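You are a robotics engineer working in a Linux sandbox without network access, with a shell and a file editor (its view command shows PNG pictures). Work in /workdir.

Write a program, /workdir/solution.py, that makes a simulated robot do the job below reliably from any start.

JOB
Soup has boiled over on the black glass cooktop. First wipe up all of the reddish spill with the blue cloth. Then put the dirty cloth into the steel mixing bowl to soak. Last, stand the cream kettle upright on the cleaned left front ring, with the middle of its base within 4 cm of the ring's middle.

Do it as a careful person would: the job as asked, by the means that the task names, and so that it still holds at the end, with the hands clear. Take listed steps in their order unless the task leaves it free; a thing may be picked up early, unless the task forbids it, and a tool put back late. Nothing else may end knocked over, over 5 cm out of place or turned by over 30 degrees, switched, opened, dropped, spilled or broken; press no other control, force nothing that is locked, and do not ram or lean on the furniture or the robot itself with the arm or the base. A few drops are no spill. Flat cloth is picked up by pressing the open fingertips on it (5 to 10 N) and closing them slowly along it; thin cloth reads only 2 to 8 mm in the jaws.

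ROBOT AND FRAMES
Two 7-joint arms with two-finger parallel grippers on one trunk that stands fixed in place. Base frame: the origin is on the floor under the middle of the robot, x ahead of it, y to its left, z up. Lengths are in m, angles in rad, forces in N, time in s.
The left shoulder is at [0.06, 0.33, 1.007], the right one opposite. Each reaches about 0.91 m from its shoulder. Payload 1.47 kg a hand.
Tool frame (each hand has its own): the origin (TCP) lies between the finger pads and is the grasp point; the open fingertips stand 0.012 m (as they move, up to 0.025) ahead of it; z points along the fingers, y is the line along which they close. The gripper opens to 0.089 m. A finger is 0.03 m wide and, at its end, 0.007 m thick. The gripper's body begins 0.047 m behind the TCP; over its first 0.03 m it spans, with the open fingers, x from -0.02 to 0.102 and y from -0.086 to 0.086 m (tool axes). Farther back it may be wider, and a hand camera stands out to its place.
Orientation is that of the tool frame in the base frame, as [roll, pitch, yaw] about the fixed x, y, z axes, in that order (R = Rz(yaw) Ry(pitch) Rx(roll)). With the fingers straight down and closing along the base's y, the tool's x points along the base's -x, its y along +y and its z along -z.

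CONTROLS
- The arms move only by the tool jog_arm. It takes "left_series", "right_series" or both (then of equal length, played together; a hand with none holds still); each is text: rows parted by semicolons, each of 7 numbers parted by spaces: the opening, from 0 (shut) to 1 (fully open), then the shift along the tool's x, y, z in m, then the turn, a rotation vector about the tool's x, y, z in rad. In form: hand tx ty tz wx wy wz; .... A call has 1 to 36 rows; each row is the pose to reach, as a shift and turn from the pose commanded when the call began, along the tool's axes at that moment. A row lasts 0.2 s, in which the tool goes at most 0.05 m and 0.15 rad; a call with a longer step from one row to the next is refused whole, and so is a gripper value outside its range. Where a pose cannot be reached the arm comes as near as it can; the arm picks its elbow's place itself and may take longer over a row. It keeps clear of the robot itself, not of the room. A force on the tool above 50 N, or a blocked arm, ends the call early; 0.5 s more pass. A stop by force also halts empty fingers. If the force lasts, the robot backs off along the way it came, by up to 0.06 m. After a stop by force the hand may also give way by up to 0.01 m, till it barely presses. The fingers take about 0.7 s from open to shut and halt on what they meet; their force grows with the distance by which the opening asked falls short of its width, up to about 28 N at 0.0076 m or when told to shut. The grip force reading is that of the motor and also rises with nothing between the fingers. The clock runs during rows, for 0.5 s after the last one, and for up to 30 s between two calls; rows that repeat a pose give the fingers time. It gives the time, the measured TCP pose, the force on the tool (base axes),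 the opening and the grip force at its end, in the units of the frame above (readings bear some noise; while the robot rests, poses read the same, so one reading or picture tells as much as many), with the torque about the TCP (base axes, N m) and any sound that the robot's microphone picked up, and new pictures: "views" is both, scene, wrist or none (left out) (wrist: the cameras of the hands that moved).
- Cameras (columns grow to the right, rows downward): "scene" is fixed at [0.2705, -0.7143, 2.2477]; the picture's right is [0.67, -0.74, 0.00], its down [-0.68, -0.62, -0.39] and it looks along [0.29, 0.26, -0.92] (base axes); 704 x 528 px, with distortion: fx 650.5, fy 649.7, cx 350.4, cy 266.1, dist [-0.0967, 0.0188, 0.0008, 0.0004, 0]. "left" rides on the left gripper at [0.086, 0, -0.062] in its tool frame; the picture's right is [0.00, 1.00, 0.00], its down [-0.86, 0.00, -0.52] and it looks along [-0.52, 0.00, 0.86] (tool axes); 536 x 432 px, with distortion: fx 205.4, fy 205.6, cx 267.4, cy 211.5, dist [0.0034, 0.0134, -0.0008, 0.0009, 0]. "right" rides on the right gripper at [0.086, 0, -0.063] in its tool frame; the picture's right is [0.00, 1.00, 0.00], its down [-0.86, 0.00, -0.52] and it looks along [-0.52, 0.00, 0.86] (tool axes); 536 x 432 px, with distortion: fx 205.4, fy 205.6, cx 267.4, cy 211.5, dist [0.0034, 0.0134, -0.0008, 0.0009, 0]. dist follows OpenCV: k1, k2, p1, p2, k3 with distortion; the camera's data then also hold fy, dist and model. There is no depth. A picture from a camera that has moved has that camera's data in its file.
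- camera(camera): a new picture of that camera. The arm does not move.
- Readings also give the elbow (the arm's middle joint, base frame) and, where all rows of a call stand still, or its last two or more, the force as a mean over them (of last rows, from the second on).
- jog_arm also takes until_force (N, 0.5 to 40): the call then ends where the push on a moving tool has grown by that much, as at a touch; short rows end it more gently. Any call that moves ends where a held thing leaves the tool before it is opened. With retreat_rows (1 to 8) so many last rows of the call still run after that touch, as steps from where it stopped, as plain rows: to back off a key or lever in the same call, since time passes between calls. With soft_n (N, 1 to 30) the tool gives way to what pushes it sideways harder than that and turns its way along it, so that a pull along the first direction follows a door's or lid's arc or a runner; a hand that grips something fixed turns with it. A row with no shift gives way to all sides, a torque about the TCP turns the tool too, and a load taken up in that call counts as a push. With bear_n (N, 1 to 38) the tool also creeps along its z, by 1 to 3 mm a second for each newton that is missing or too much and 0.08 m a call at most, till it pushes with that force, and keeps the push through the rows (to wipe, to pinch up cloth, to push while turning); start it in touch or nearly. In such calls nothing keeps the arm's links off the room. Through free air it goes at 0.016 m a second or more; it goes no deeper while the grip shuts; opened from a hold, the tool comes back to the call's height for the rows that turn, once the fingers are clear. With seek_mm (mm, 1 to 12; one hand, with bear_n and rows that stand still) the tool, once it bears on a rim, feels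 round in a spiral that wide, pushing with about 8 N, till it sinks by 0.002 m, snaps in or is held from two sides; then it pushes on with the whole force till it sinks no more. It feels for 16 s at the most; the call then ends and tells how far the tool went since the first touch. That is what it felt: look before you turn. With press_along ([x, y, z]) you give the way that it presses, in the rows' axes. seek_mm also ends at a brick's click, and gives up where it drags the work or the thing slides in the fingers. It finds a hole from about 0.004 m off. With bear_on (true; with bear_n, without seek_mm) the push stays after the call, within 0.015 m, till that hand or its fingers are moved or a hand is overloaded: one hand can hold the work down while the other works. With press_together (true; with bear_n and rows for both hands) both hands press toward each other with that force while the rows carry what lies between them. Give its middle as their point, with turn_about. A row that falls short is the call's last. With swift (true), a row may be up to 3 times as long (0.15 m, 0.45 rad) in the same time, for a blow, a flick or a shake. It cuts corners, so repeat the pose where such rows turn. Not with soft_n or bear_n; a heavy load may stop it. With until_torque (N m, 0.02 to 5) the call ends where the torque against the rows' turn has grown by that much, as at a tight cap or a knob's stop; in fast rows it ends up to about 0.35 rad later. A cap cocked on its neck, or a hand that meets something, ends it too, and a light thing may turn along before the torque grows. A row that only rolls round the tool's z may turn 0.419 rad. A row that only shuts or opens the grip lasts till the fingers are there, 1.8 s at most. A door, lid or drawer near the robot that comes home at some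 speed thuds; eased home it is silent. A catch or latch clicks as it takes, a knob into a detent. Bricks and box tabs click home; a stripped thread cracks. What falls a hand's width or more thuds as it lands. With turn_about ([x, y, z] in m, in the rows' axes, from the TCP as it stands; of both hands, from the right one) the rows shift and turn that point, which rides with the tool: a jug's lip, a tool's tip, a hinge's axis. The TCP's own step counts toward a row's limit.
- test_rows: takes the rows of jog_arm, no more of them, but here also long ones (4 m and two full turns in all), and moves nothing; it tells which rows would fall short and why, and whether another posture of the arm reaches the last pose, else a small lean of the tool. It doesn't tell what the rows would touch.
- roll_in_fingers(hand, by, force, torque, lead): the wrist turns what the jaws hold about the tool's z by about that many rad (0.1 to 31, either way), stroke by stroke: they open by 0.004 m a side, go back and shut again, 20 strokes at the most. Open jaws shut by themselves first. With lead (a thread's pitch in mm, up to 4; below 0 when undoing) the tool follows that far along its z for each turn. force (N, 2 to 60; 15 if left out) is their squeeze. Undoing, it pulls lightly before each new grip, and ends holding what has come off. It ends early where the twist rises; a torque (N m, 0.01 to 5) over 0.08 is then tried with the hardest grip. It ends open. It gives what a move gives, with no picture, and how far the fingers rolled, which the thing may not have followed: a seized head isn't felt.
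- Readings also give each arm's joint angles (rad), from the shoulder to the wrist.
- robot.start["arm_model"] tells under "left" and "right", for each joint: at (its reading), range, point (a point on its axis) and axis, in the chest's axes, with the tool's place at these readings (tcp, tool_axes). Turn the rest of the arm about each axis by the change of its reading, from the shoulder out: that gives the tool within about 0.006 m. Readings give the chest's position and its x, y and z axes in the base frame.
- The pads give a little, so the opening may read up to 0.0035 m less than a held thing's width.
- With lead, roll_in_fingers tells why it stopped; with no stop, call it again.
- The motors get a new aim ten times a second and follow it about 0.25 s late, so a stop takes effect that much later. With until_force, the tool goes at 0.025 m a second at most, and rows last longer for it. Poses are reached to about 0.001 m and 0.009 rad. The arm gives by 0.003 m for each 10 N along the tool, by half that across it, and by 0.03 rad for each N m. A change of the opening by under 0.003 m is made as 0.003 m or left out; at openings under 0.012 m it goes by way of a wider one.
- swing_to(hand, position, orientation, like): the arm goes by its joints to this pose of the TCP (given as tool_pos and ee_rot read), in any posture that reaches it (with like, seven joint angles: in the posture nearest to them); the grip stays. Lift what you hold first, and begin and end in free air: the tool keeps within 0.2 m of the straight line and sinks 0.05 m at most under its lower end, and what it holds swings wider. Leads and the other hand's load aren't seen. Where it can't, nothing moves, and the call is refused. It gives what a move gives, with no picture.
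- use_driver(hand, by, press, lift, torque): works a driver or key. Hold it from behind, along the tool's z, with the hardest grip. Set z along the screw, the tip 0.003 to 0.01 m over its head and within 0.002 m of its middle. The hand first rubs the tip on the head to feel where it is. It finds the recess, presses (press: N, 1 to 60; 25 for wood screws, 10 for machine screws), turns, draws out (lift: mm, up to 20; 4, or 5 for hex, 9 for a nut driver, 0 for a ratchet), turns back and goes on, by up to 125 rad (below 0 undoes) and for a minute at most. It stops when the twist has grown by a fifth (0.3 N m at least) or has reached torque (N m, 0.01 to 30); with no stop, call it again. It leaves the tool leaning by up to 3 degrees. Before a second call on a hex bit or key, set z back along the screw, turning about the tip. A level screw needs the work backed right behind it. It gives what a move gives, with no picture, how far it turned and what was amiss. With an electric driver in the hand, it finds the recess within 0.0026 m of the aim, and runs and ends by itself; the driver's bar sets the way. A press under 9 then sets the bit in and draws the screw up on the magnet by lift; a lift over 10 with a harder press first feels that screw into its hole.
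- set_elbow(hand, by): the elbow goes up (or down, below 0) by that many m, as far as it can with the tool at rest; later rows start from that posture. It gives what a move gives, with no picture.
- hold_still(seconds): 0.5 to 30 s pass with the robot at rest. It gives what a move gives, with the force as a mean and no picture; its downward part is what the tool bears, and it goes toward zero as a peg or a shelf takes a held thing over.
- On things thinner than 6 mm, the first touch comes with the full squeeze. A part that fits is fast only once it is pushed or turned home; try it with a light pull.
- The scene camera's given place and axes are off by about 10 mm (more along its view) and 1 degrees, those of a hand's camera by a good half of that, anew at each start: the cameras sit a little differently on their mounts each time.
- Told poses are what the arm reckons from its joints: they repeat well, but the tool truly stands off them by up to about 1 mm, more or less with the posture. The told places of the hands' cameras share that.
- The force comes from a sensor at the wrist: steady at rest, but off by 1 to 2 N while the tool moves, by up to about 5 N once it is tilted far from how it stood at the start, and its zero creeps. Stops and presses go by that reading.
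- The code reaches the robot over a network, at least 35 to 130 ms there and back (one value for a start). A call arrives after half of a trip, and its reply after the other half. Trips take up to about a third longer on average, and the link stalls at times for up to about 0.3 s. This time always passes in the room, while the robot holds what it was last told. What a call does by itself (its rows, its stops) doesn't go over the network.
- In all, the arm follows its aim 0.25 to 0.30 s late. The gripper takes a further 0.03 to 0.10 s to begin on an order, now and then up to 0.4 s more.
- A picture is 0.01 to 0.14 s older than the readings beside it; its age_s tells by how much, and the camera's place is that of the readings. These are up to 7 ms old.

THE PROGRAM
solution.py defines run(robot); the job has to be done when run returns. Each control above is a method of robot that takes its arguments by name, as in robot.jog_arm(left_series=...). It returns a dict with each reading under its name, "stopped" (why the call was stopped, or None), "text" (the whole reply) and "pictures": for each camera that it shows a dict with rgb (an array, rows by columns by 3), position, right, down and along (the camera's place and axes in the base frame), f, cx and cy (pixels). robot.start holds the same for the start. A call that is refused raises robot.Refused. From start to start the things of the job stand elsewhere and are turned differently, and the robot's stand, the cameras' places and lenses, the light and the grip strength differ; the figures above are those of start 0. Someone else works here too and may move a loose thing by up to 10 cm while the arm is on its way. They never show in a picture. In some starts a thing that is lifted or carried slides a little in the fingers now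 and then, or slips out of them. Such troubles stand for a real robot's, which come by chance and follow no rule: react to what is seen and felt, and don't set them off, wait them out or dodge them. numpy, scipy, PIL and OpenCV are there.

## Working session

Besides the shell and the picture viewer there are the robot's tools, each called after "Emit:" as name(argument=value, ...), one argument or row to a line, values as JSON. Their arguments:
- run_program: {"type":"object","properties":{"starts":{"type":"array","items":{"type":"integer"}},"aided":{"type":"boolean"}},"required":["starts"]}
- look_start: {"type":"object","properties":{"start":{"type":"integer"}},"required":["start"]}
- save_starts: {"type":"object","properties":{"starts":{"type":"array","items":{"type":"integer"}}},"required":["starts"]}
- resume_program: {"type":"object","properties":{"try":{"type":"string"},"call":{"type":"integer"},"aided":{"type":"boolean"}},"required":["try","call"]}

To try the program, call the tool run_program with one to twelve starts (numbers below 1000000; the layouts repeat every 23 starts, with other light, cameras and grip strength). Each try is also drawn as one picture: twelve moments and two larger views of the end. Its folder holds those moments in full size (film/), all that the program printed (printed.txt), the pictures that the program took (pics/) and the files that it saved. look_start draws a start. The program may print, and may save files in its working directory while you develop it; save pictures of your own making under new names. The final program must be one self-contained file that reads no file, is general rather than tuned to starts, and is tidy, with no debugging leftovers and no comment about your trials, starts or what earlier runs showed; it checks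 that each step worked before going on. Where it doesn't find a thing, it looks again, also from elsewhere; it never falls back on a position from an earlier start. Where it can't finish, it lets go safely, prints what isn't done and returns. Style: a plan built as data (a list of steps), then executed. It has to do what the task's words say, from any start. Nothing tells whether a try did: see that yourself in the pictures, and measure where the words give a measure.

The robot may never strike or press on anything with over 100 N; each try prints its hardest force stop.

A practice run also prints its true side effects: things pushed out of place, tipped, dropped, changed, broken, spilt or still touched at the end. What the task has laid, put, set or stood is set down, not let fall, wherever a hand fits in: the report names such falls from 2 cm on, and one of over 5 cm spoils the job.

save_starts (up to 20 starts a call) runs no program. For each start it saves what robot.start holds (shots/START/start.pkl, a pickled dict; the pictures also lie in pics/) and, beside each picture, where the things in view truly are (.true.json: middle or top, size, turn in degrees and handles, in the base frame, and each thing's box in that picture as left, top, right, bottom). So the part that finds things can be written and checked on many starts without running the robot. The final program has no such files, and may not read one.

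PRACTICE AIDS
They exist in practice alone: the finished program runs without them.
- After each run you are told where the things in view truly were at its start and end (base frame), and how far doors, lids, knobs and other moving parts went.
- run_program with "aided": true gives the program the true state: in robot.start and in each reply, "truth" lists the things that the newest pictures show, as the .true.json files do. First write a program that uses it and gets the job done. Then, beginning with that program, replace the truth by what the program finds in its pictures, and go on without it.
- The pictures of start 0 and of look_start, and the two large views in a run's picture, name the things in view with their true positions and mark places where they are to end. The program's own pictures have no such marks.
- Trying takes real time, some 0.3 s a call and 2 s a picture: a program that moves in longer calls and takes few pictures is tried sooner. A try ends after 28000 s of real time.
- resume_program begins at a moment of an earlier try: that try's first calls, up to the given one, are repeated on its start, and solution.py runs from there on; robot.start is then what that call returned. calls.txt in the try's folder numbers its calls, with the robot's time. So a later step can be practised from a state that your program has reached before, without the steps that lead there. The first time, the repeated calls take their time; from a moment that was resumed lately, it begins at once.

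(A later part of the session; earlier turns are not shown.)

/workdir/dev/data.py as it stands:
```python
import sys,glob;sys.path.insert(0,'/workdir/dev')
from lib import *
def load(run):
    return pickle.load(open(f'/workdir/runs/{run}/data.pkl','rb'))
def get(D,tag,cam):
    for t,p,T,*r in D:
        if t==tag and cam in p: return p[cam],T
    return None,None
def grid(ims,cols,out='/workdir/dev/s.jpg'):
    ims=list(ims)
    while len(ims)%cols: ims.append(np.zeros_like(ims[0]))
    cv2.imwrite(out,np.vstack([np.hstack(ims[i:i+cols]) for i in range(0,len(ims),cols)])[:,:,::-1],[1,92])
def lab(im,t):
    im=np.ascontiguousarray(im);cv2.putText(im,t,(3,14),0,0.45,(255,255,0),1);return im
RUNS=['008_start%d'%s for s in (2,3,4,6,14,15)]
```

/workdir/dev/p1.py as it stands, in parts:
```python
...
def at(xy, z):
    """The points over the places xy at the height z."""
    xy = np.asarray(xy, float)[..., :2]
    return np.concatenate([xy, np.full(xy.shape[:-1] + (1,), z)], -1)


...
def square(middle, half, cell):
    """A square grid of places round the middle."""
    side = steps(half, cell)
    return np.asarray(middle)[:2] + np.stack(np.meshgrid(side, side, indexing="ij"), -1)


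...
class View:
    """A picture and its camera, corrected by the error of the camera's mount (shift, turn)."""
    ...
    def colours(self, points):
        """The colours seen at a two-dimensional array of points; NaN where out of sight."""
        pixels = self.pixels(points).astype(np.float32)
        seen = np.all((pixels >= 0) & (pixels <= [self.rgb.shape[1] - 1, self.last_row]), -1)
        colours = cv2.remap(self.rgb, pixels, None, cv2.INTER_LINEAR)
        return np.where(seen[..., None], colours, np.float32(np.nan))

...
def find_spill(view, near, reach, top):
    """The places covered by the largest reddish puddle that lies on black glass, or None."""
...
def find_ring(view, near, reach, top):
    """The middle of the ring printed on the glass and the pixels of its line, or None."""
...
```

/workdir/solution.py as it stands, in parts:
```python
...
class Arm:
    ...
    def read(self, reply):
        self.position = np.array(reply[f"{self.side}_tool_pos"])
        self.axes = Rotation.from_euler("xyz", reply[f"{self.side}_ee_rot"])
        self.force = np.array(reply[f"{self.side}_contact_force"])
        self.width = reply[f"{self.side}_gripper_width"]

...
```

View /workdir/dev/s.jpg

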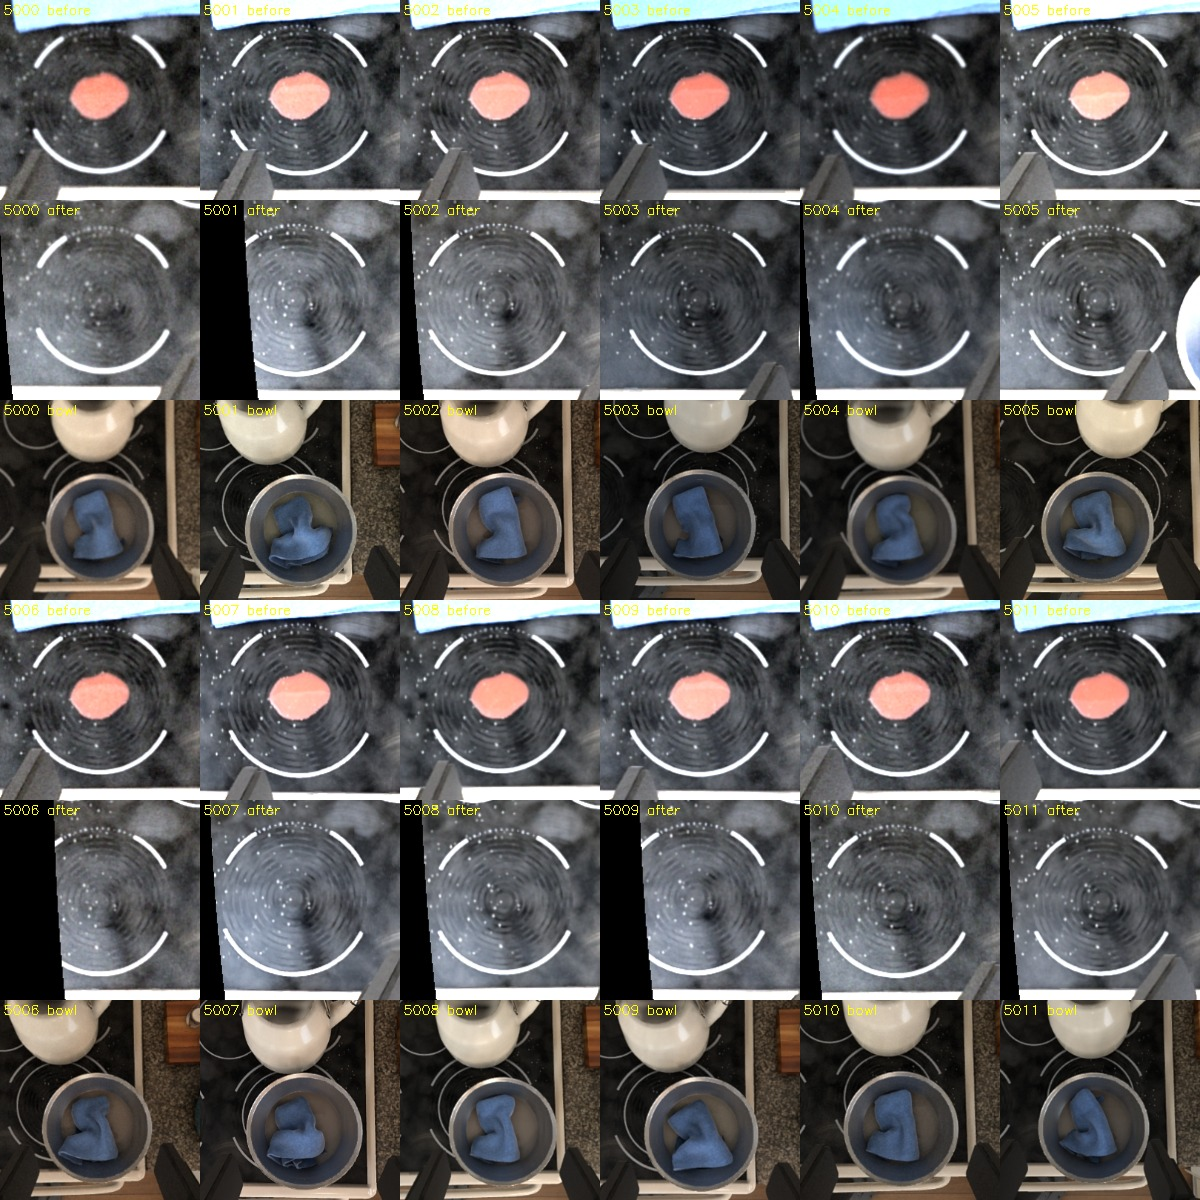

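View /workdir/runs/018_start5005/film.png

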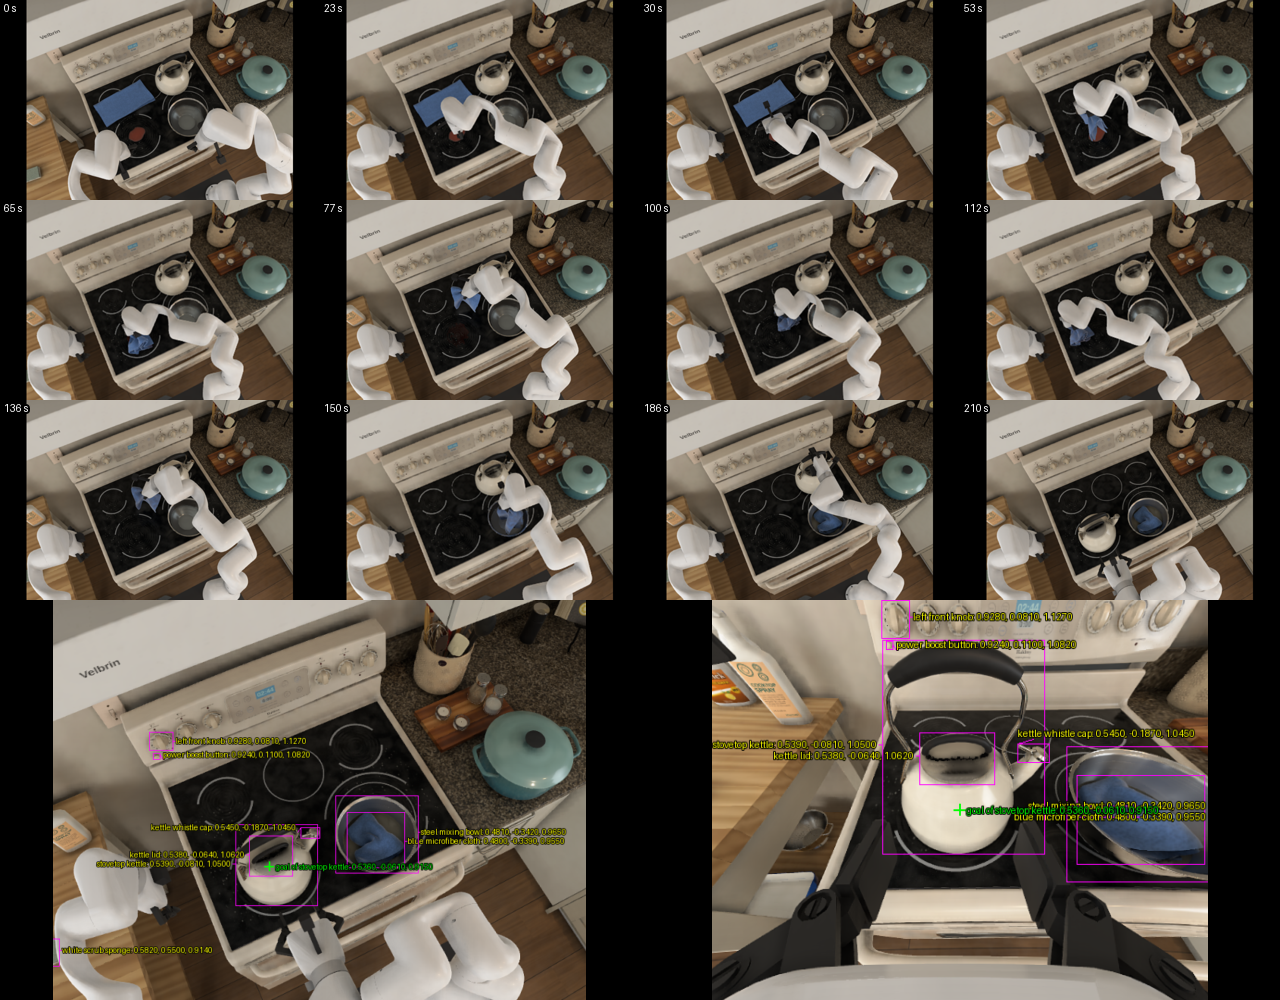

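Emit:
run_program(
  starts=[5012,5013,5014,5015,5016,5017,5018,5019,5020,5021,5022],
  aided=false,
)

```text
start 5012: the program ran to its end; ended at 209 s after 99 calls; force stops 0; side effects: none; picture: runs/019_start5012/film.png
truly, at the start (base frame, m): blue microfiber cloth middle [0.802, -0.119, 0.921], its own corners [[0.737, -0.293, 0.918], [0.75, -0.292, 0.925], [0.706, 0.027, 0.924], [0.704, 0.028, 0.918]], 52% lying open; steel mixing bowl middle [0.548, -0.479, 0.965], turned 165.0 degrees; stovetop kettle middle [0.81, -0.458, 1.05], turned -90.0 degrees; left front ring top [0.586, -0.111, 0.915], turned -90.0 degrees
truly, at the end (base frame, m): blue microfiber cloth middle [0.54, -0.468, 0.955], its own corners [[0.48, -0.51, 0.951], [0.49, -0.528, 0.952], [0.468, -0.457, 0.961], [0.471, -0.482, 0.953]], 15% lying open; steel mixing bowl middle [0.548, -0.479, 0.965], turned 165.0 degrees; stovetop kettle middle [0.589, -0.13, 1.05], turned -86.0 degrees; left front ring top [0.586, -0.111, 0.915], turned -90.0 degrees; kettle lid middle [0.588, -0.113, 1.062], turned -86.0 degrees; kettle whistle cap middle [0.596, -0.236, 1.045], turned to -0.0 degrees (shut 0.0, open 70.0); power boost button middle [0.974, 0.06, 1.082], slid to -0.0 (shut 0.0, open 0.003); left front knob middle [0.978, 0.031, 1.127], turned to 0.0 degrees (shut 0.0, open 300.0); left rear knob middle [0.977, -0.044, 1.127], turned to 0.0 degrees (shut 0.0, open 300.0); cooktop spray bottle middle [0.924, 0.396, 1.022], turned -84.0 degrees
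truly, parts that move: power boost button slides from 0 (shut) to 3 (open) mm: -0 at the start, -0 to -0 on the way, -0 at the end; left front knob turns from 0 (shut) to 300 (open) degrees: 0 at the start, 0 to 0 on the way, 0 at the end; left rear knob turns from 0 (shut) to 300 (open) degrees: 0 at the start, 0 to 0 on the way, 0 at the end; cooktop spray trigger turns from 0 (shut) to 24 (open) degrees: -0 at the start, -0 to -0 on the way, -0 at the end; oven heat knob turns from 0 (shut) to 300 (open) degrees: 0 at the start, 0 to 0 on the way, 0 at the end; panel lock key slides from 0 (shut) to 2 (open) mm: -0 at the start, -0 to -0 on the way, -0 at the end; clear key slides from 0 (shut) to 2 (open) mm: -0 at the start, -0 to -0 on the way, -0 at the end; bake key slides from 0 (shut) to 2 (open) mm: -0 at the start, -0 to -0 on the way, -0 at the end
The job is done.

start 5013: the program ran to its end; ended at 202 s after 99 calls; force stops 0; side effects: none; picture: runs/019_start5013/film.png
truly, at the start (base frame, m): blue microfiber cloth middle [0.752, -0.169, 0.921], its own corners [[0.687, -0.343, 0.918], [0.7, -0.342, 0.925], [0.656, -0.023, 0.924], [0.654, -0.022, 0.918]], 52% lying open; steel mixing bowl middle [0.442, -0.496, 0.965], turned -82.0 degrees; stovetop kettle middle [0.76, -0.508, 1.05], turned -90.0 degrees; left front ring top [0.536, -0.161, 0.915], turned -90.0 degrees
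truly, at the end (base frame, m): blue microfiber cloth middle [0.447, -0.491, 0.953], its own corners [[0.382, -0.513, 0.938], [0.387, -0.534, 0.942], [0.365, -0.493, 0.954], [0.379, -0.483, 0.94]], 15% lying open; steel mixing bowl middle [0.442, -0.496, 0.965], turned -82.0 degrees; stovetop kettle middle [0.538, -0.182, 1.05], turned -87.0 degrees; left front ring top [0.536, -0.161, 0.915], turned -90.0 degrees; kettle lid middle [0.537, -0.164, 1.062], turned -87.0 degrees; kettle whistle cap middle [0.544, -0.287, 1.045], turned to -0.0 degrees (shut 0.0, open 70.0); power boost button middle [0.924, 0.01, 1.082], slid to -0.0 (shut 0.0, open 0.003); left front knob middle [0.928, -0.019, 1.127], turned to 0.0 degrees (shut 0.0, open 300.0); left rear knob middle [0.927, -0.094, 1.127], turned to 0.0 degrees (shut 0.0, open 300.0); white scrub sponge middle [0.582, 0.45, 0.914]; cooktop spray bottle middle [0.874, 0.346, 1.022], turned -84.0 degrees
truly, parts that move: power boost button slides from 0 (shut) to 3 (open) mm: -0 at the start, -0 to -0 on the way, -0 at the end; left front knob turns from 0 (shut) to 300 (open) degrees: 0 at the start, 0 to 0 on the way, 0 at the end; left rear knob turns from 0 (shut) to 300 (open) degrees: 0 at the start, 0 to 0 on the way, 0 at the end; oven heat knob turns from 0 (shut) to 300 (open) degrees: 0 at the start, 0 to 0 on the way, 0 at the end; panel lock key slides from 0 (shut) to 2 (open) mm: -0 at the start, -0 to -0 on the way, -0 at the end; clear key slides from 0 (shut) to 2 (open) mm: -0 at the start, -0 to -0 on the way, -0 at the end; bake key slides from 0 (shut) to 2 (open) mm: -0 at the start, -0 to -0 on the way, -0 at the end; oven light key slides from 0 (shut) to 2 (open) mm: -0 at the start, -0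 to -0 on the way, -0 at the end
The job is done.

start 5014: the program ran to its end; ended at 207 s after 99 calls; force stops 0; side effects: none; picture: runs/019_start5014/film.png
truly, at the start (base frame, m): blue microfiber cloth middle [0.752, -0.169, 0.921], its own corners [[0.687, -0.343, 0.918], [0.7, -0.342, 0.925], [0.656, -0.023, 0.924], [0.654, -0.022, 0.918]], 52% lying open; steel mixing bowl middle [0.496, -0.448, 0.965], turned 22.0 degrees; stovetop kettle middle [0.76, -0.508, 1.05], turned -90.0 degrees; left front ring top [0.536, -0.161, 0.915], turned -90.0 degrees
truly, at the end (base frame, m): blue microfiber cloth middle [0.498, -0.441, 0.954], its own corners [[0.432, -0.463, 0.943], [0.442, -0.486, 0.941], [0.419, -0.431, 0.956], [0.431, -0.432, 0.943]], 15% lying open; steel mixing bowl middle [0.496, -0.448, 0.965], turned 22.0 degrees; stovetop kettle middle [0.537, -0.179, 1.05], turned -90.0 degrees; left front ring top [0.536, -0.161, 0.915], turned -90.0 degrees; kettle lid middle [0.537, -0.161, 1.062], turned -90.0 degrees; kettle whistle cap middle [0.537, -0.284, 1.045], turned to -0.0 degrees (shut 0.0, open 70.0); power boost button middle [0.924, 0.01, 1.082], slid to -0.0 (shut 0.0, open 0.003); left front knob middle [0.928, -0.019, 1.127], turned to 0.0 degrees (shut 0.0, open 300.0); left rear knob middle [0.927, -0.094, 1.127], turned to 0.0 degrees (shut 0.0, open 300.0); cooktop spray bottle middle [0.874, 0.346, 1.022], turned -84.0 degrees; cooktop spray trigger middle [0.87, 0.387, 1.111], turned to -0.0 degrees (shut 0.0, open 24.0); white scrub sponge middle [0.582, 0.45, 0.914]; oven heat knob middle [0.927, -0.169, 1.127], turned to 0.0 degrees (shut 0.0, open 300.0)
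truly, parts that move: power boost button slides from 0 (shut) to 3 (open) mm: -0 at the start, -0 to -0 on the way, -0 at the end; left front knob turns from 0 (shut) to 300 (open) degrees: 0 at the start, 0 to 0 on the way, 0 at the end; left rear knob turns from 0 (shut) to 300 (open) degrees: 0 at the start, 0 to 0 on the way, 0 at the end; cooktop spray trigger turns from 0 (shut) to 24 (open) degrees: -0 at the start, -0 to -0 on the way, -0 at the end; oven heat knob turns from 0 (shut) to 300 (open) degrees: 0 at the start, 0 to 0 on the way, 0 at the end; panel lock key slides from 0 (shut) to 2 (open) mm: -0 at the start, -0 to -0 on the way, -0 at the end; bake key slides from 0 (shut) to 2 (open) mm: -0 at the start, -0 to -0 on the way, -0 at the end; clear key slides from 0 (shut) to 2 (open) mm: -0 at the start, -0 to -0 on the way, -0 at the end
The job is done.

start 5015: the program ran to its end; ended at 217 s after 99 calls; force stops 0; side effects: none; picture: runs/019_start5015/film.png
truly, at the start (base frame, m): blue microfiber cloth middle [0.752, -0.119, 0.921], its own corners [[0.687, -0.293, 0.918], [0.7, -0.292, 0.925], [0.656, 0.027, 0.924], [0.654, 0.028, 0.918]], 52% lying open; steel mixing bowl middle [0.506, -0.444, 0.965], turned 84.0 degrees; stovetop kettle middle [0.76, -0.458, 1.05], turned -90.0 degrees; left front ring top [0.536, -0.111, 0.915], turned -90.0 degrees
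truly, at the end (base frame, m): blue microfiber cloth middle [0.506, -0.434, 0.955], its own corners [[0.437, -0.473, 0.95], [0.443, -0.481, 0.95], [0.426, -0.425, 0.96], [0.442, -0.423, 0.943]], 15% lying open; steel mixing bowl middle [0.506, -0.444, 0.965], turned 84.0 degrees; stovetop kettle middle [0.539, -0.13, 1.05], turned -87.0 degrees; left front ring top [0.536, -0.111, 0.915], turned -90.0 degrees; kettle lid middle [0.538, -0.112, 1.062], turned -87.0 degrees; kettle whistle cap middle [0.544, -0.236, 1.045], turned to -0.0 degrees (shut 0.0, open 70.0); power boost button middle [0.924, 0.06, 1.082], slid to -0.0 (shut 0.0, open 0.003); left front knob middle [0.928, 0.031, 1.127], turned to 0.0 degrees (shut 0.0, open 300.0); white scrub sponge middle [0.582, 0.5, 0.914]; left rear knob middle [0.927, -0.044, 1.127], turned to 0.0 degrees (shut 0.0, open 300.0); cooktop spray bottle middle [0.874, 0.396, 1.022], turned -84.0 degrees
truly, parts that move: power boost button slides from 0 (shut) to 3 (open) mm: -0 at the start, -0 to -0 on the way, -0 at the end; left front knob turns from 0 (shut) to 300 (open) degrees: 0 at the start, 0 to 0 on the way, 0 at the end; left rear knob turns from 0 (shut) to 300 (open) degrees: 0 at the start, 0 to 0 on the way, 0 at the end; cooktop spray trigger turns from 0 (shut) to 24 (open) degrees: -0 at the start, -0 to -0 on the way, -0 at the end; oven heat knob turns from 0 (shut) to 300 (open) degrees: 0 at the start, 0 to 0 on the way, 0 at the end; panel lock key slides from 0 (shut) to 2 (open) mm: -0 at the start, -0 to -0 on the way, -0 at the end; clear key slides from 0 (shut) to 2 (open) mm: -0 at the start, -0 to -0 on the way, -0 at the end; bake key slides from 0 (shut) to 2 (open) mm: -0 at the start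, -0 to -0 on the way, -0 at the end
The job is done.

start 5016: the program ran to its end; ended at 208 s after 99 calls; force stops 0; side effects: none; picture: runs/019_start5016/film.png
truly, at the start (base frame, m): blue microfiber cloth middle [0.752, -0.119, 0.921], its own corners [[0.687, -0.293, 0.918], [0.7, -0.292, 0.925], [0.656, 0.027, 0.924], [0.654, 0.028, 0.918]], 52% lying open; steel mixing bowl middle [0.458, -0.536, 0.965], turned 92.0 degrees; stovetop kettle middle [0.76, -0.458, 1.05], turned -90.0 degrees; left front ring top [0.536, -0.111, 0.915], turned -90.0 degrees
truly, at the end (base frame, m): blue microfiber cloth middle [0.459, -0.525, 0.954], its own corners [[0.401, -0.581, 0.949], [0.402, -0.573, 0.948], [0.377, -0.524, 0.958], [0.389, -0.546, 0.945]], 15% lying open; steel mixing bowl middle [0.458, -0.536, 0.965], turned 92.0 degrees; stovetop kettle middle [0.535, -0.134, 1.05], turned -90.0 degrees; left front ring top [0.536, -0.111, 0.915], turned -90.0 degrees; kettle lid middle [0.535, -0.116, 1.062], turned -90.0 degrees; kettle whistle cap middle [0.535, -0.239, 1.045], turned to -0.0 degrees (shut 0.0, open 70.0); white scrub sponge middle [0.582, 0.5, 0.914]; power boost button middle [0.924, 0.06, 1.082], slid to -0.0 (shut 0.0, open 0.003); left front knob middle [0.928, 0.031, 1.127], turned to 0.0 degrees (shut 0.0, open 300.0)
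truly, parts that move: power boost button slides from 0 (shut) to 3 (open) mm: -0 at the start, -0 to -0 on the way, -0 at the end; left front knob turns from 0 (shut) to 300 (open) degrees: 0 at the start, 0 to 0 on the way, 0 at the end; oven heat knob turns from 0 (shut) to 300 (open) degrees: 0 at the start, 0 to 0 on the way, 0 at the end; left rear knob turns from 0 (shut) to 300 (open) degrees: 0 at the start, 0 to 0 on the way, 0 at the end; panel lock key slides from 0 (shut) to 2 (open) mm: -0 at the start, -0 to -0 on the way, -0 at the end; clear key slides from 0 (shut) to 2 (open) mm: -0 at the start, -0 to -0 on the way, -0 at the end; bake key slides from 0 (shut) to 2 (open) mm: -0 at the start, -0 to -0 on the way, -0 at the end; oven light key slides from 0 (shut) to 2 (open) mm: -0 at the start, -0 to -0 on the way, -0 at the end
The job is done.

start 5017: the program ran to its end; ended at 212 s after 99 calls; force stops 0; side effects: none; picture: runs/019_start5017/film.png
truly, at the start (base frame, m): blue microfiber cloth middle [0.802, -0.119, 0.921], its own corners [[0.737, -0.293, 0.918], [0.75, -0.292, 0.925], [0.706, 0.027, 0.924], [0.704, 0.028, 0.918]], 52% lying open; steel mixing bowl middle [0.514, -0.471, 0.965], turned -92.0 degrees; stovetop kettle middle [0.81, -0.458, 1.05], turned -90.0 degrees; left front ring top [0.586, -0.111, 0.915], turned -90.0 degrees
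truly, at the end (base frame, m): blue microfiber cloth middle [0.502, -0.466, 0.956], its own corners [[0.46, -0.537, 0.965], [0.459, -0.532, 0.967], [0.429, -0.493, 0.973], [0.433, -0.469, 0.958]], 16% lying open; steel mixing bowl middle [0.514, -0.471, 0.965], turned -92.0 degrees; stovetop kettle middle [0.587, -0.129, 1.05], turned -87.0 degrees; left front ring top [0.586, -0.111, 0.915], turned -90.0 degrees; kettle lid middle [0.586, -0.112, 1.062], turned -87.0 degrees; kettle whistle cap middle [0.592, -0.235, 1.045], turned to -0.0 degrees (shut 0.0, open 70.0); power boost button middle [0.974, 0.06, 1.082], slid to -0.0 (shut 0.0, open 0.003); left front knob middle [0.978, 0.031, 1.127], turned to 0.0 degrees (shut 0.0, open 300.0); left rear knob middle [0.977, -0.044, 1.127], turned to 0.0 degrees (shut 0.0, open 300.0); cooktop spray bottle middle [0.924, 0.396, 1.022], turned -84.0 degrees; cooktop spray trigger middle [0.92, 0.437, 1.111], turned to -0.0 degrees (shut 0.0, open 24.0); white scrub sponge middle [0.632, 0.5, 0.914]
truly, parts that move: power boost button slides from 0 (shut) to 3 (open) mm: -0 at the start, -0 to -0 on the way, -0 at the end; left front knob turns from 0 (shut) to 300 (open) degrees: 0 at the start, 0 to 0 on the way, 0 at the end; left rear knob turns from 0 (shut) to 300 (open) degrees: 0 at the start, 0 to 0 on the way, 0 at the end; cooktop spray trigger turns from 0 (shut) to 24 (open) degrees: -0 at the start, -0 to -0 on the way, -0 at the end; oven heat knob turns from 0 (shut) to 300 (open) degrees: 0 at the start, 0 to 0 on the way, 0 at the end; panel lock key slides from 0 (shut) to 2 (open) mm: -0 at the start, -0 to -0 on the way, -0 at the end; clear key slides from 0 (shut) to 2 (open) mm: -0 at the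 start, -0 to -0 on the way, -0 at the end; bake key slides from 0 (shut) to 2 (open) mm: -0 at the start, -0 to -0 on the way, -0 at the end
The job is done.

start 5018: the program ran to its end; ended at 202 s after 99 calls; force stops 0; side effects: none; picture: runs/019_start5018/film.png
truly, at the start (base frame, m): blue microfiber cloth middle [0.752, -0.169, 0.921], its own corners [[0.687, -0.343, 0.918], [0.7, -0.342, 0.925], [0.656, -0.023, 0.924], [0.654, -0.022, 0.918]], 52% lying open; steel mixing bowl middle [0.452, -0.426, 0.965], turned -176.0 degrees; stovetop kettle middle [0.76, -0.508, 1.05], turned -90.0 degrees; left front ring top [0.536, -0.161, 0.915], turned -90.0 degrees
truly, at the end (base frame, m): blue microfiber cloth middle [0.456, -0.413, 0.954], its own corners [[0.392, -0.456, 0.943], [0.4, -0.459, 0.944], [0.377, -0.412, 0.953], [0.39, -0.407, 0.94]], 14% lying open; steel mixing bowl middle [0.452, -0.426, 0.965], turned -176.0 degrees; stovetop kettle middle [0.538, -0.18, 1.05], turned -91.0 degrees; left front ring top [0.536, -0.161, 0.915], turned -90.0 degrees; kettle lid middle [0.538, -0.162, 1.062], turned -91.0 degrees; kettle whistle cap middle [0.536, -0.285, 1.045], turned to -0.0 degrees (shut 0.0, open 70.0); power boost button middle [0.924, 0.01, 1.082], slid to -0.0 (shut 0.0, open 0.003); left front knob middle [0.928, -0.019, 1.127], turned to 0.0 degrees (shut 0.0, open 300.0); white scrub sponge middle [0.582, 0.45, 0.914]; cooktop spray trigger middle [0.87, 0.387, 1.111], turned to -0.0 degrees (shut 0.0, open 24.0); cooktop spray bottle middle [0.874, 0.346, 1.022], turned -84.0 degrees; left rear knob middle [0.927, -0.094, 1.127], turned to 0.0 degrees (shut 0.0, open 300.0)
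truly, parts that move: power boost button slides from 0 (shut) to 3 (open) mm: -0 at the start, -0 to -0 on the way, -0 at the end; left front knob turns from 0 (shut) to 300 (open) degrees: 0 at the start, 0 to 0 on the way, 0 at the end; cooktop spray trigger turns from 0 (shut) to 24 (open) degrees: -0 at the start, -0 to -0 on the way, -0 at the end; left rear knob turns from 0 (shut) to 300 (open) degrees: 0 at the start, 0 to 0 on the way, 0 at the end; oven heat knob turns from 0 (shut) to 300 (open) degrees: 0 at the start, 0 to 0 on the way, 0 at the end; panel lock key slides from 0 (shut) to 2 (open) mm: -0 at the start, -0 to -0 on the way, -0 at the end; clear key slides from 0 (shut) to 2 (open) mm: -0 at the start, -0 to -0 on the way, -0 at the end; bake key slides from 0 (shut) to 2 (open) mm: -0 at the start, -0 to -0 on the way, -0 at the end
The job is done.

start 5019: the program ran to its end; ended at 216 s after 99 calls; force stops 0; side effects: none; picture: runs/019_start5019/film.png
truly, at the start (base frame, m): blue microfiber cloth middle [0.752, -0.169, 0.921], its own corners [[0.687, -0.343, 0.918], [0.7, -0.342, 0.925], [0.656, -0.023, 0.924], [0.654, -0.022, 0.918]], 52% lying open; steel mixing bowl middle [0.482, -0.491, 0.965], turned 3.0 degrees; stovetop kettle middle [0.76, -0.508, 1.05], turned -90.0 degrees; left front ring top [0.536, -0.161, 0.915], turned -90.0 degrees
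truly, at the end (base frame, m): blue microfiber cloth middle [0.484, -0.482, 0.955], its own corners [[0.415, -0.503, 0.944], [0.422, -0.533, 0.952], [0.401, -0.482, 0.958], [0.42, -0.471, 0.941]], 15% lying open; steel mixing bowl middle [0.482, -0.491, 0.965], turned 3.0 degrees; stovetop kettle middle [0.54, -0.18, 1.05], turned -85.0 degrees; left front ring top [0.536, -0.161, 0.915], turned -90.0 degrees; kettle lid middle [0.538, -0.162, 1.062], turned -85.0 degrees; kettle whistle cap middle [0.548, -0.285, 1.045], turned to -0.0 degrees (shut 0.0, open 70.0); power boost button middle [0.924, 0.01, 1.082], slid to -0.0 (shut 0.0, open 0.003); left front knob middle [0.928, -0.019, 1.127], turned to 0.0 degrees (shut 0.0, open 300.0); white scrub sponge middle [0.582, 0.45, 0.914]; left rear knob middle [0.927, -0.094, 1.127], turned to 0.0 degrees (shut 0.0, open 300.0); cooktop spray bottle middle [0.874, 0.346, 1.022], turned -84.0 degrees
truly, parts that move: power boost button slides from 0 (shut) to 3 (open) mm: -0 at the start, -0 to -0 on the way, -0 at the end; left front knob turns from 0 (shut) to 300 (open) degrees: 0 at the start, 0 to 0 on the way, 0 at the end; left rear knob turns from 0 (shut) to 300 (open) degrees: 0 at the start, 0 to 0 on the way, 0 at the end; oven heat knob turns from 0 (shut) to 300 (open) degrees: 0 at the start, 0 to 0 on the way, 0 at the end; panel lock key slides from 0 (shut) to 2 (open) mm: -0 at the start, -0 to -0 on the way, -0 at the end; clear key slides from 0 (shut) to 2 (open) mm: -0 at the start, -0 to -0 on the way, -0 at the end; bake key slides from 0 (shut) to 2 (open) mm: -0 at the start, -0 to -0 on the way, -0 at the end; oven light key slides from 0 (shut) to 2 (open) mm: -0 at the start, -0 to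 -0 on the way, -0 at the end
The job is done.

start 5020: the program ran to its end; ended at 216 s after 99 calls; force stops 0; side effects: none; picture: runs/019_start5020/film.png
truly, at the start (base frame, m): blue microfiber cloth middle [0.802, -0.119, 0.921], its own corners [[0.737, -0.293, 0.918], [0.75, -0.292, 0.925], [0.706, 0.027, 0.924], [0.704, 0.028, 0.918]], 52% lying open; steel mixing bowl middle [0.544, -0.517, 0.965], turned -82.0 degrees; stovetop kettle middle [0.81, -0.458, 1.05], turned -90.0 degrees; left front ring top [0.586, -0.111, 0.915], turned -90.0 degrees
truly, at the end (base frame, m): blue microfiber cloth middle [0.541, -0.504, 0.953], its own corners [[0.491, -0.553, 0.94], [0.497, -0.559, 0.943], [0.47, -0.493, 0.954], [0.467, -0.512, 0.954]], 15% lying open; steel mixing bowl middle [0.544, -0.517, 0.965], turned -82.0 degrees; stovetop kettle middle [0.588, -0.13, 1.05], turned -87.0 degrees; left front ring top [0.586, -0.111, 0.915], turned -90.0 degrees; kettle lid middle [0.587, -0.112, 1.062], turned -87.0 degrees; kettle whistle cap middle [0.594, -0.235, 1.045], turned to -0.0 degrees (shut 0.0, open 70.0); power boost button middle [0.974, 0.06, 1.082], slid to -0.0 (shut 0.0, open 0.003); left front knob middle [0.978, 0.031, 1.127], turned to 0.0 degrees (shut 0.0, open 300.0); white scrub sponge middle [0.632, 0.5, 0.914]; cooktop spray bottle middle [0.924, 0.396, 1.022], turned -84.0 degrees; left rear knob middle [0.977, -0.044, 1.127], turned to 0.0 degrees (shut 0.0, open 300.0)
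truly, parts that move: power boost button slides from 0 (shut) to 3 (open) mm: -0 at the start, -0 to -0 on the way, -0 at the end; left front knob turns from 0 (shut) to 300 (open) degrees: 0 at the start, 0 to 0 on the way, 0 at the end; left rear knob turns from 0 (shut) to 300 (open) degrees: 0 at the start, 0 to 0 on the way, 0 at the end; oven heat knob turns from 0 (shut) to 300 (open) degrees: 0 at the start, 0 to 0 on the way, 0 at the end; panel lock key slides from 0 (shut) to 2 (open) mm: -0 at the start, -0 to -0 on the way, -0 at the end; clear key slides from 0 (shut) to 2 (open) mm: -0 at the start, -0 to -0 on the way, -0 at the end; bake key slides from 0 (shut) to 2 (open) mm: -0 at the start, -0 to -0 on the way, -0 at the end; oven light key slides from 0 (shut) to 2 (open) mm: -0 at the start, -0 to -0 on the way, -0 at the end
The job is done.

start 5021: the program ran to its end; ended at 210 s after 99 calls; force stops 0; side effects: none; picture: runs/019_start5021/film.png
truly, at the start (base frame, m): blue microfiber cloth middle [0.802, -0.119, 0.921], its own corners [[0.737, -0.293, 0.918], [0.75, -0.292, 0.925], [0.706, 0.027, 0.924], [0.704, 0.028, 0.918]], 52% lying open; steel mixing bowl middle [0.53, -0.389, 0.965], turned -76.0 degrees; stovetop kettle middle [0.81, -0.458, 1.05], turned -90.0 degrees; left front ring top [0.586, -0.111, 0.915], turned -90.0 degrees
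truly, at the end (base frame, m): blue microfiber cloth middle [0.523, -0.387, 0.955], its own corners [[0.519, -0.446, 0.934], [0.522, -0.458, 0.945], [0.451, -0.389, 0.961], [0.454, -0.392, 0.952]], 16% lying open; steel mixing bowl middle [0.53, -0.389, 0.965], turned -76.0 degrees; stovetop kettle middle [0.59, -0.129, 1.05], turned -84.0 degrees; left front ring top [0.586, -0.111, 0.915], turned -90.0 degrees; kettle lid middle [0.589, -0.111, 1.062], turned -84.0 degrees; kettle whistle cap middle [0.602, -0.234, 1.045], turned to -0.0 degrees (shut 0.0, open 70.0); power boost button middle [0.974, 0.06, 1.082], slid to -0.0 (shut 0.0, open 0.003); left front knob middle [0.978, 0.031, 1.127], turned to 0.0 degrees (shut 0.0, open 300.0); white scrub sponge middle [0.632, 0.5, 0.914]; left rear knob middle [0.977, -0.044, 1.127], turned to 0.0 degrees (shut 0.0, open 300.0); cooktop spray trigger middle [0.92, 0.437, 1.111], turned to -0.0 degrees (shut 0.0, open 24.0); cooktop spray bottle middle [0.924, 0.396, 1.022], turned -84.0 degrees
truly, parts that move: power boost button slides from 0 (shut) to 3 (open) mm: -0 at the start, -0 to -0 on the way, -0 at the end; left front knob turns from 0 (shut) to 300 (open) degrees: 0 at the start, 0 to 0 on the way, 0 at the end; left rear knob turns from 0 (shut) to 300 (open) degrees: 0 at the start, 0 to 0 on the way, 0 at the end; cooktop spray trigger turns from 0 (shut) to 24 (open) degrees: -0 at the start, -0 to -0 on the way, -0 at the end; oven heat knob turns from 0 (shut) to 300 (open) degrees: 0 at the start, 0 to 0 on the way, 0 at the end; panel lock key slides from 0 (shut) to 2 (open) mm: -0 at the start, -0 to -0 on the way, -0 at the end; clear key slides from 0 (shut) to 2 (open) mm: -0 at the start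, -0 to -0 on the way, -0 at the end; bake key slides from 0 (shut) to 2 (open) mm: -0 at the start, -0 to -0 on the way, -0 at the end
The job is done.

start 5022: the program ran to its end; ended at 213 s after 99 calls; force stops 0; side effects: none; picture: runs/019_start5022/film.png
truly, at the start (base frame, m): blue microfiber cloth middle [0.752, -0.169, 0.921], its own corners [[0.687, -0.343, 0.918], [0.7, -0.342, 0.925], [0.656, -0.023, 0.924], [0.654, -0.022, 0.918]], 52% lying open; steel mixing bowl middle [0.515, -0.471, 0.965], turned 95.0 degrees; stovetop kettle middle [0.76, -0.508, 1.05], turned -90.0 degrees; left front ring top [0.536, -0.161, 0.915], turned -90.0 degrees
truly, at the end (base frame, m): blue microfiber cloth middle [0.518, -0.461, 0.955], its own corners [[0.45, -0.487, 0.943], [0.465, -0.515, 0.942], [0.439, -0.463, 0.953], [0.449, -0.459, 0.942]], 15% lying open; steel mixing bowl middle [0.515, -0.471, 0.965], turned 95.0 degrees; stovetop kettle middle [0.541, -0.178, 1.05], turned -85.0 degrees; left front ring top [0.536, -0.161, 0.915], turned -90.0 degrees; kettle lid middle [0.539, -0.16, 1.062], turned -85.0 degrees; kettle whistle cap middle [0.551, -0.283, 1.045], turned to -0.0 degrees (shut 0.0, open 70.0); power boost button middle [0.924, 0.01, 1.082], slid to -0.0 (shut 0.0, open 0.003); left front knob middle [0.928, -0.019, 1.127], turned to 0.0 degrees (shut 0.0, open 300.0); left rear knob middle [0.927, -0.094, 1.127], turned to 0.0 degrees (shut 0.0, open 300.0); white scrub sponge middle [0.582, 0.45, 0.914]; cooktop spray bottle middle [0.874, 0.346, 1.022], turned -84.0 degrees
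truly, parts that move: power boost button slides from 0 (shut) to 3 (open) mm: -0 at the start, -0 to -0 on the way, -0 at the end; left front knob turns from 0 (shut) to 300 (open) degrees: 0 at the start, 0 to 0 on the way, 0 at the end; left rear knob turns from 0 (shut) to 300 (open) degrees: 0 at the start, 0 to 0 on the way, 0 at the end; cooktop spray trigger turns from 0 (shut) to 24 (open) degrees: -0 at the start, -0 to -0 on the way, -0 at the end; oven heat knob turns from 0 (shut) to 300 (open) degrees: 0 at the start, 0 to 0 on the way, 0 at the end; panel lock key slides from 0 (shut) to 2 (open) mm: -0 at the start, -0 to -0 on the way, -0 at the end; clear key slides from 0 (shut) to 2 (open) mm: -0 at the start, -0 to -0 on the way, -0 at the end; bake key slides from 0 (shut) to 2 (open) mm: -0 at the start, -0 to -0 on the way, -0 at the end
The job is done.
```

```bash
cd /workdir && cat > dev/verify2.py <<'E'
import sys,glob,json;sys.path.insert(0,'dev')
from data import *
exec(open('dev/p1.py').read())
def pic(f):
    p=json.load(open(f[:-4]+'.json'));p['rgb']=cv2.imread(f)[:,:,::-1].copy();return p
S=170;cols=[]
for d in sys.argv[1:]:
    P=[pic(f) for f in sorted(glob.glob(d+'/pics/*_right.png'))];n=d.split('start')[-1];top=0.915
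    v0=View('right',P[1],{});sp=find_spill(v0,(0.55,-0.12),0.2,top);ring=find_ring(v0,sp.mean(0),0.07,top)[0]
    k=max(i for i,p in enumerate(P) if p['position'][1]<ring[1]-0.2 and p['along'][2]<-0.97)
    j=max(i for i,p in enumerate(P[:k]) if abs(abs(p['right'][0])-0.707)<0.1)
    g=square(ring,0.17,0.34/S)[::-1,::-1]
    def tv(p): return cv2.resize(np.clip(np.nan_to_num(View('right',p,{}).colours(at(g,top)))*3.5,0,255).astype(np.uint8),(S,S))
    cols.append([lab(tv(P[j]),n+' last pass'),lab(tv(P[k]),n+' after'),lab(cv2.resize(P[k]['rgb'][60:330,133:403],(S,S)),n+' bowl')])
out=[]
for a in range(0,len(cols),7):
    part=cols[a:a+7];part+=[[np.zeros((S,S,3),np.uint8)]*3]*(7-len(part))
    for r in range(3): out+=[c[r] for c in part]
grid(out,7)
E
python dev/verify2.py runs/019_start* runs/018_start5001 runs/018_start5006 runs/018_start5009; md5sum solution.py runs/019_start5022/solution.py; cat runs/01[89]_start*/printed.txt | sort | uniq -c
```

```text
a0efc0dff68330b31265c9b3ab079c12  solution.py
a0efc0dff68330b31265c9b3ab079c12  runs/019_start5022/solution.py
     23 The job is done.
```

View /workdir/dev/s.jpg

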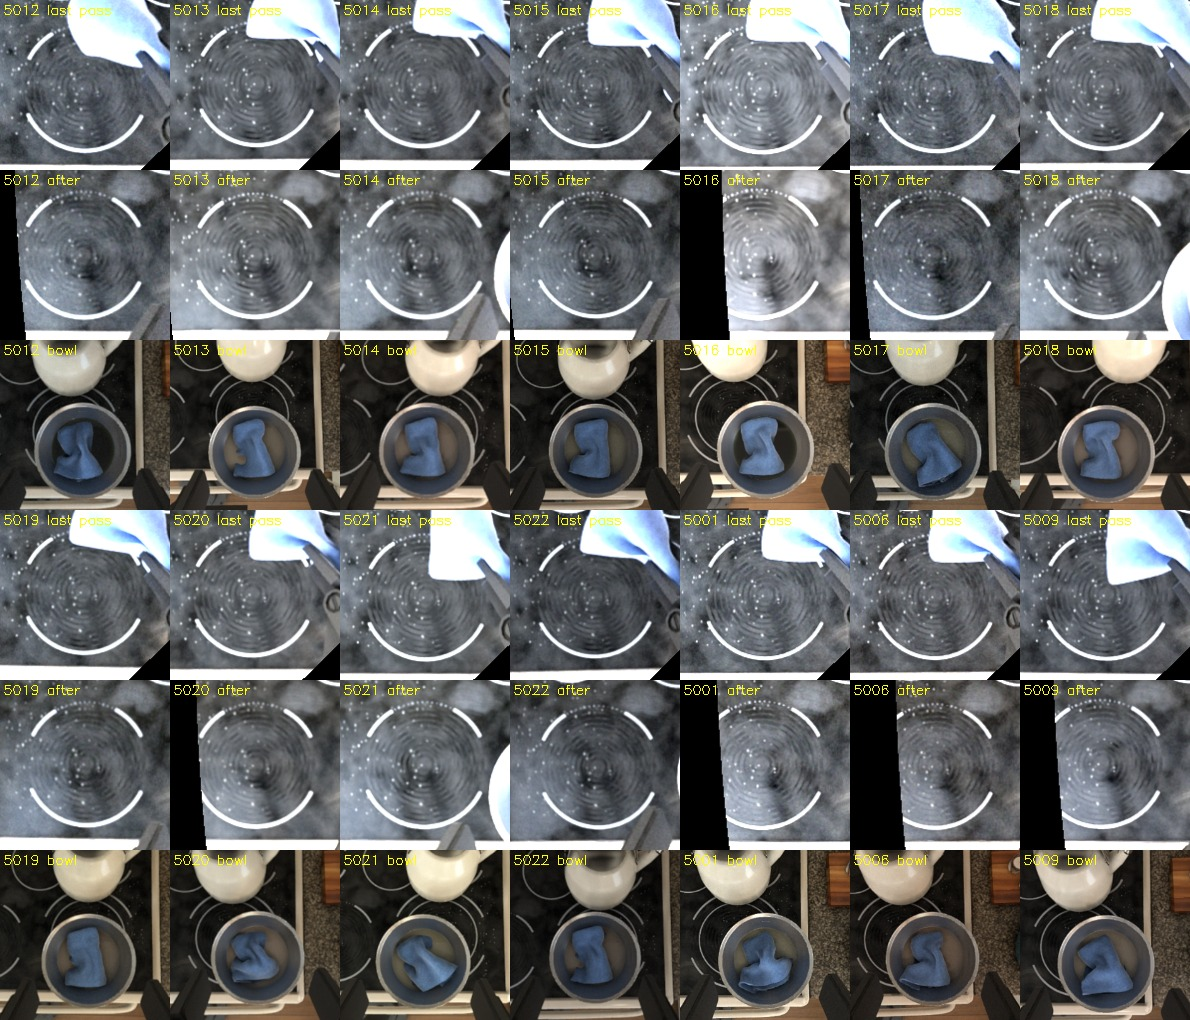

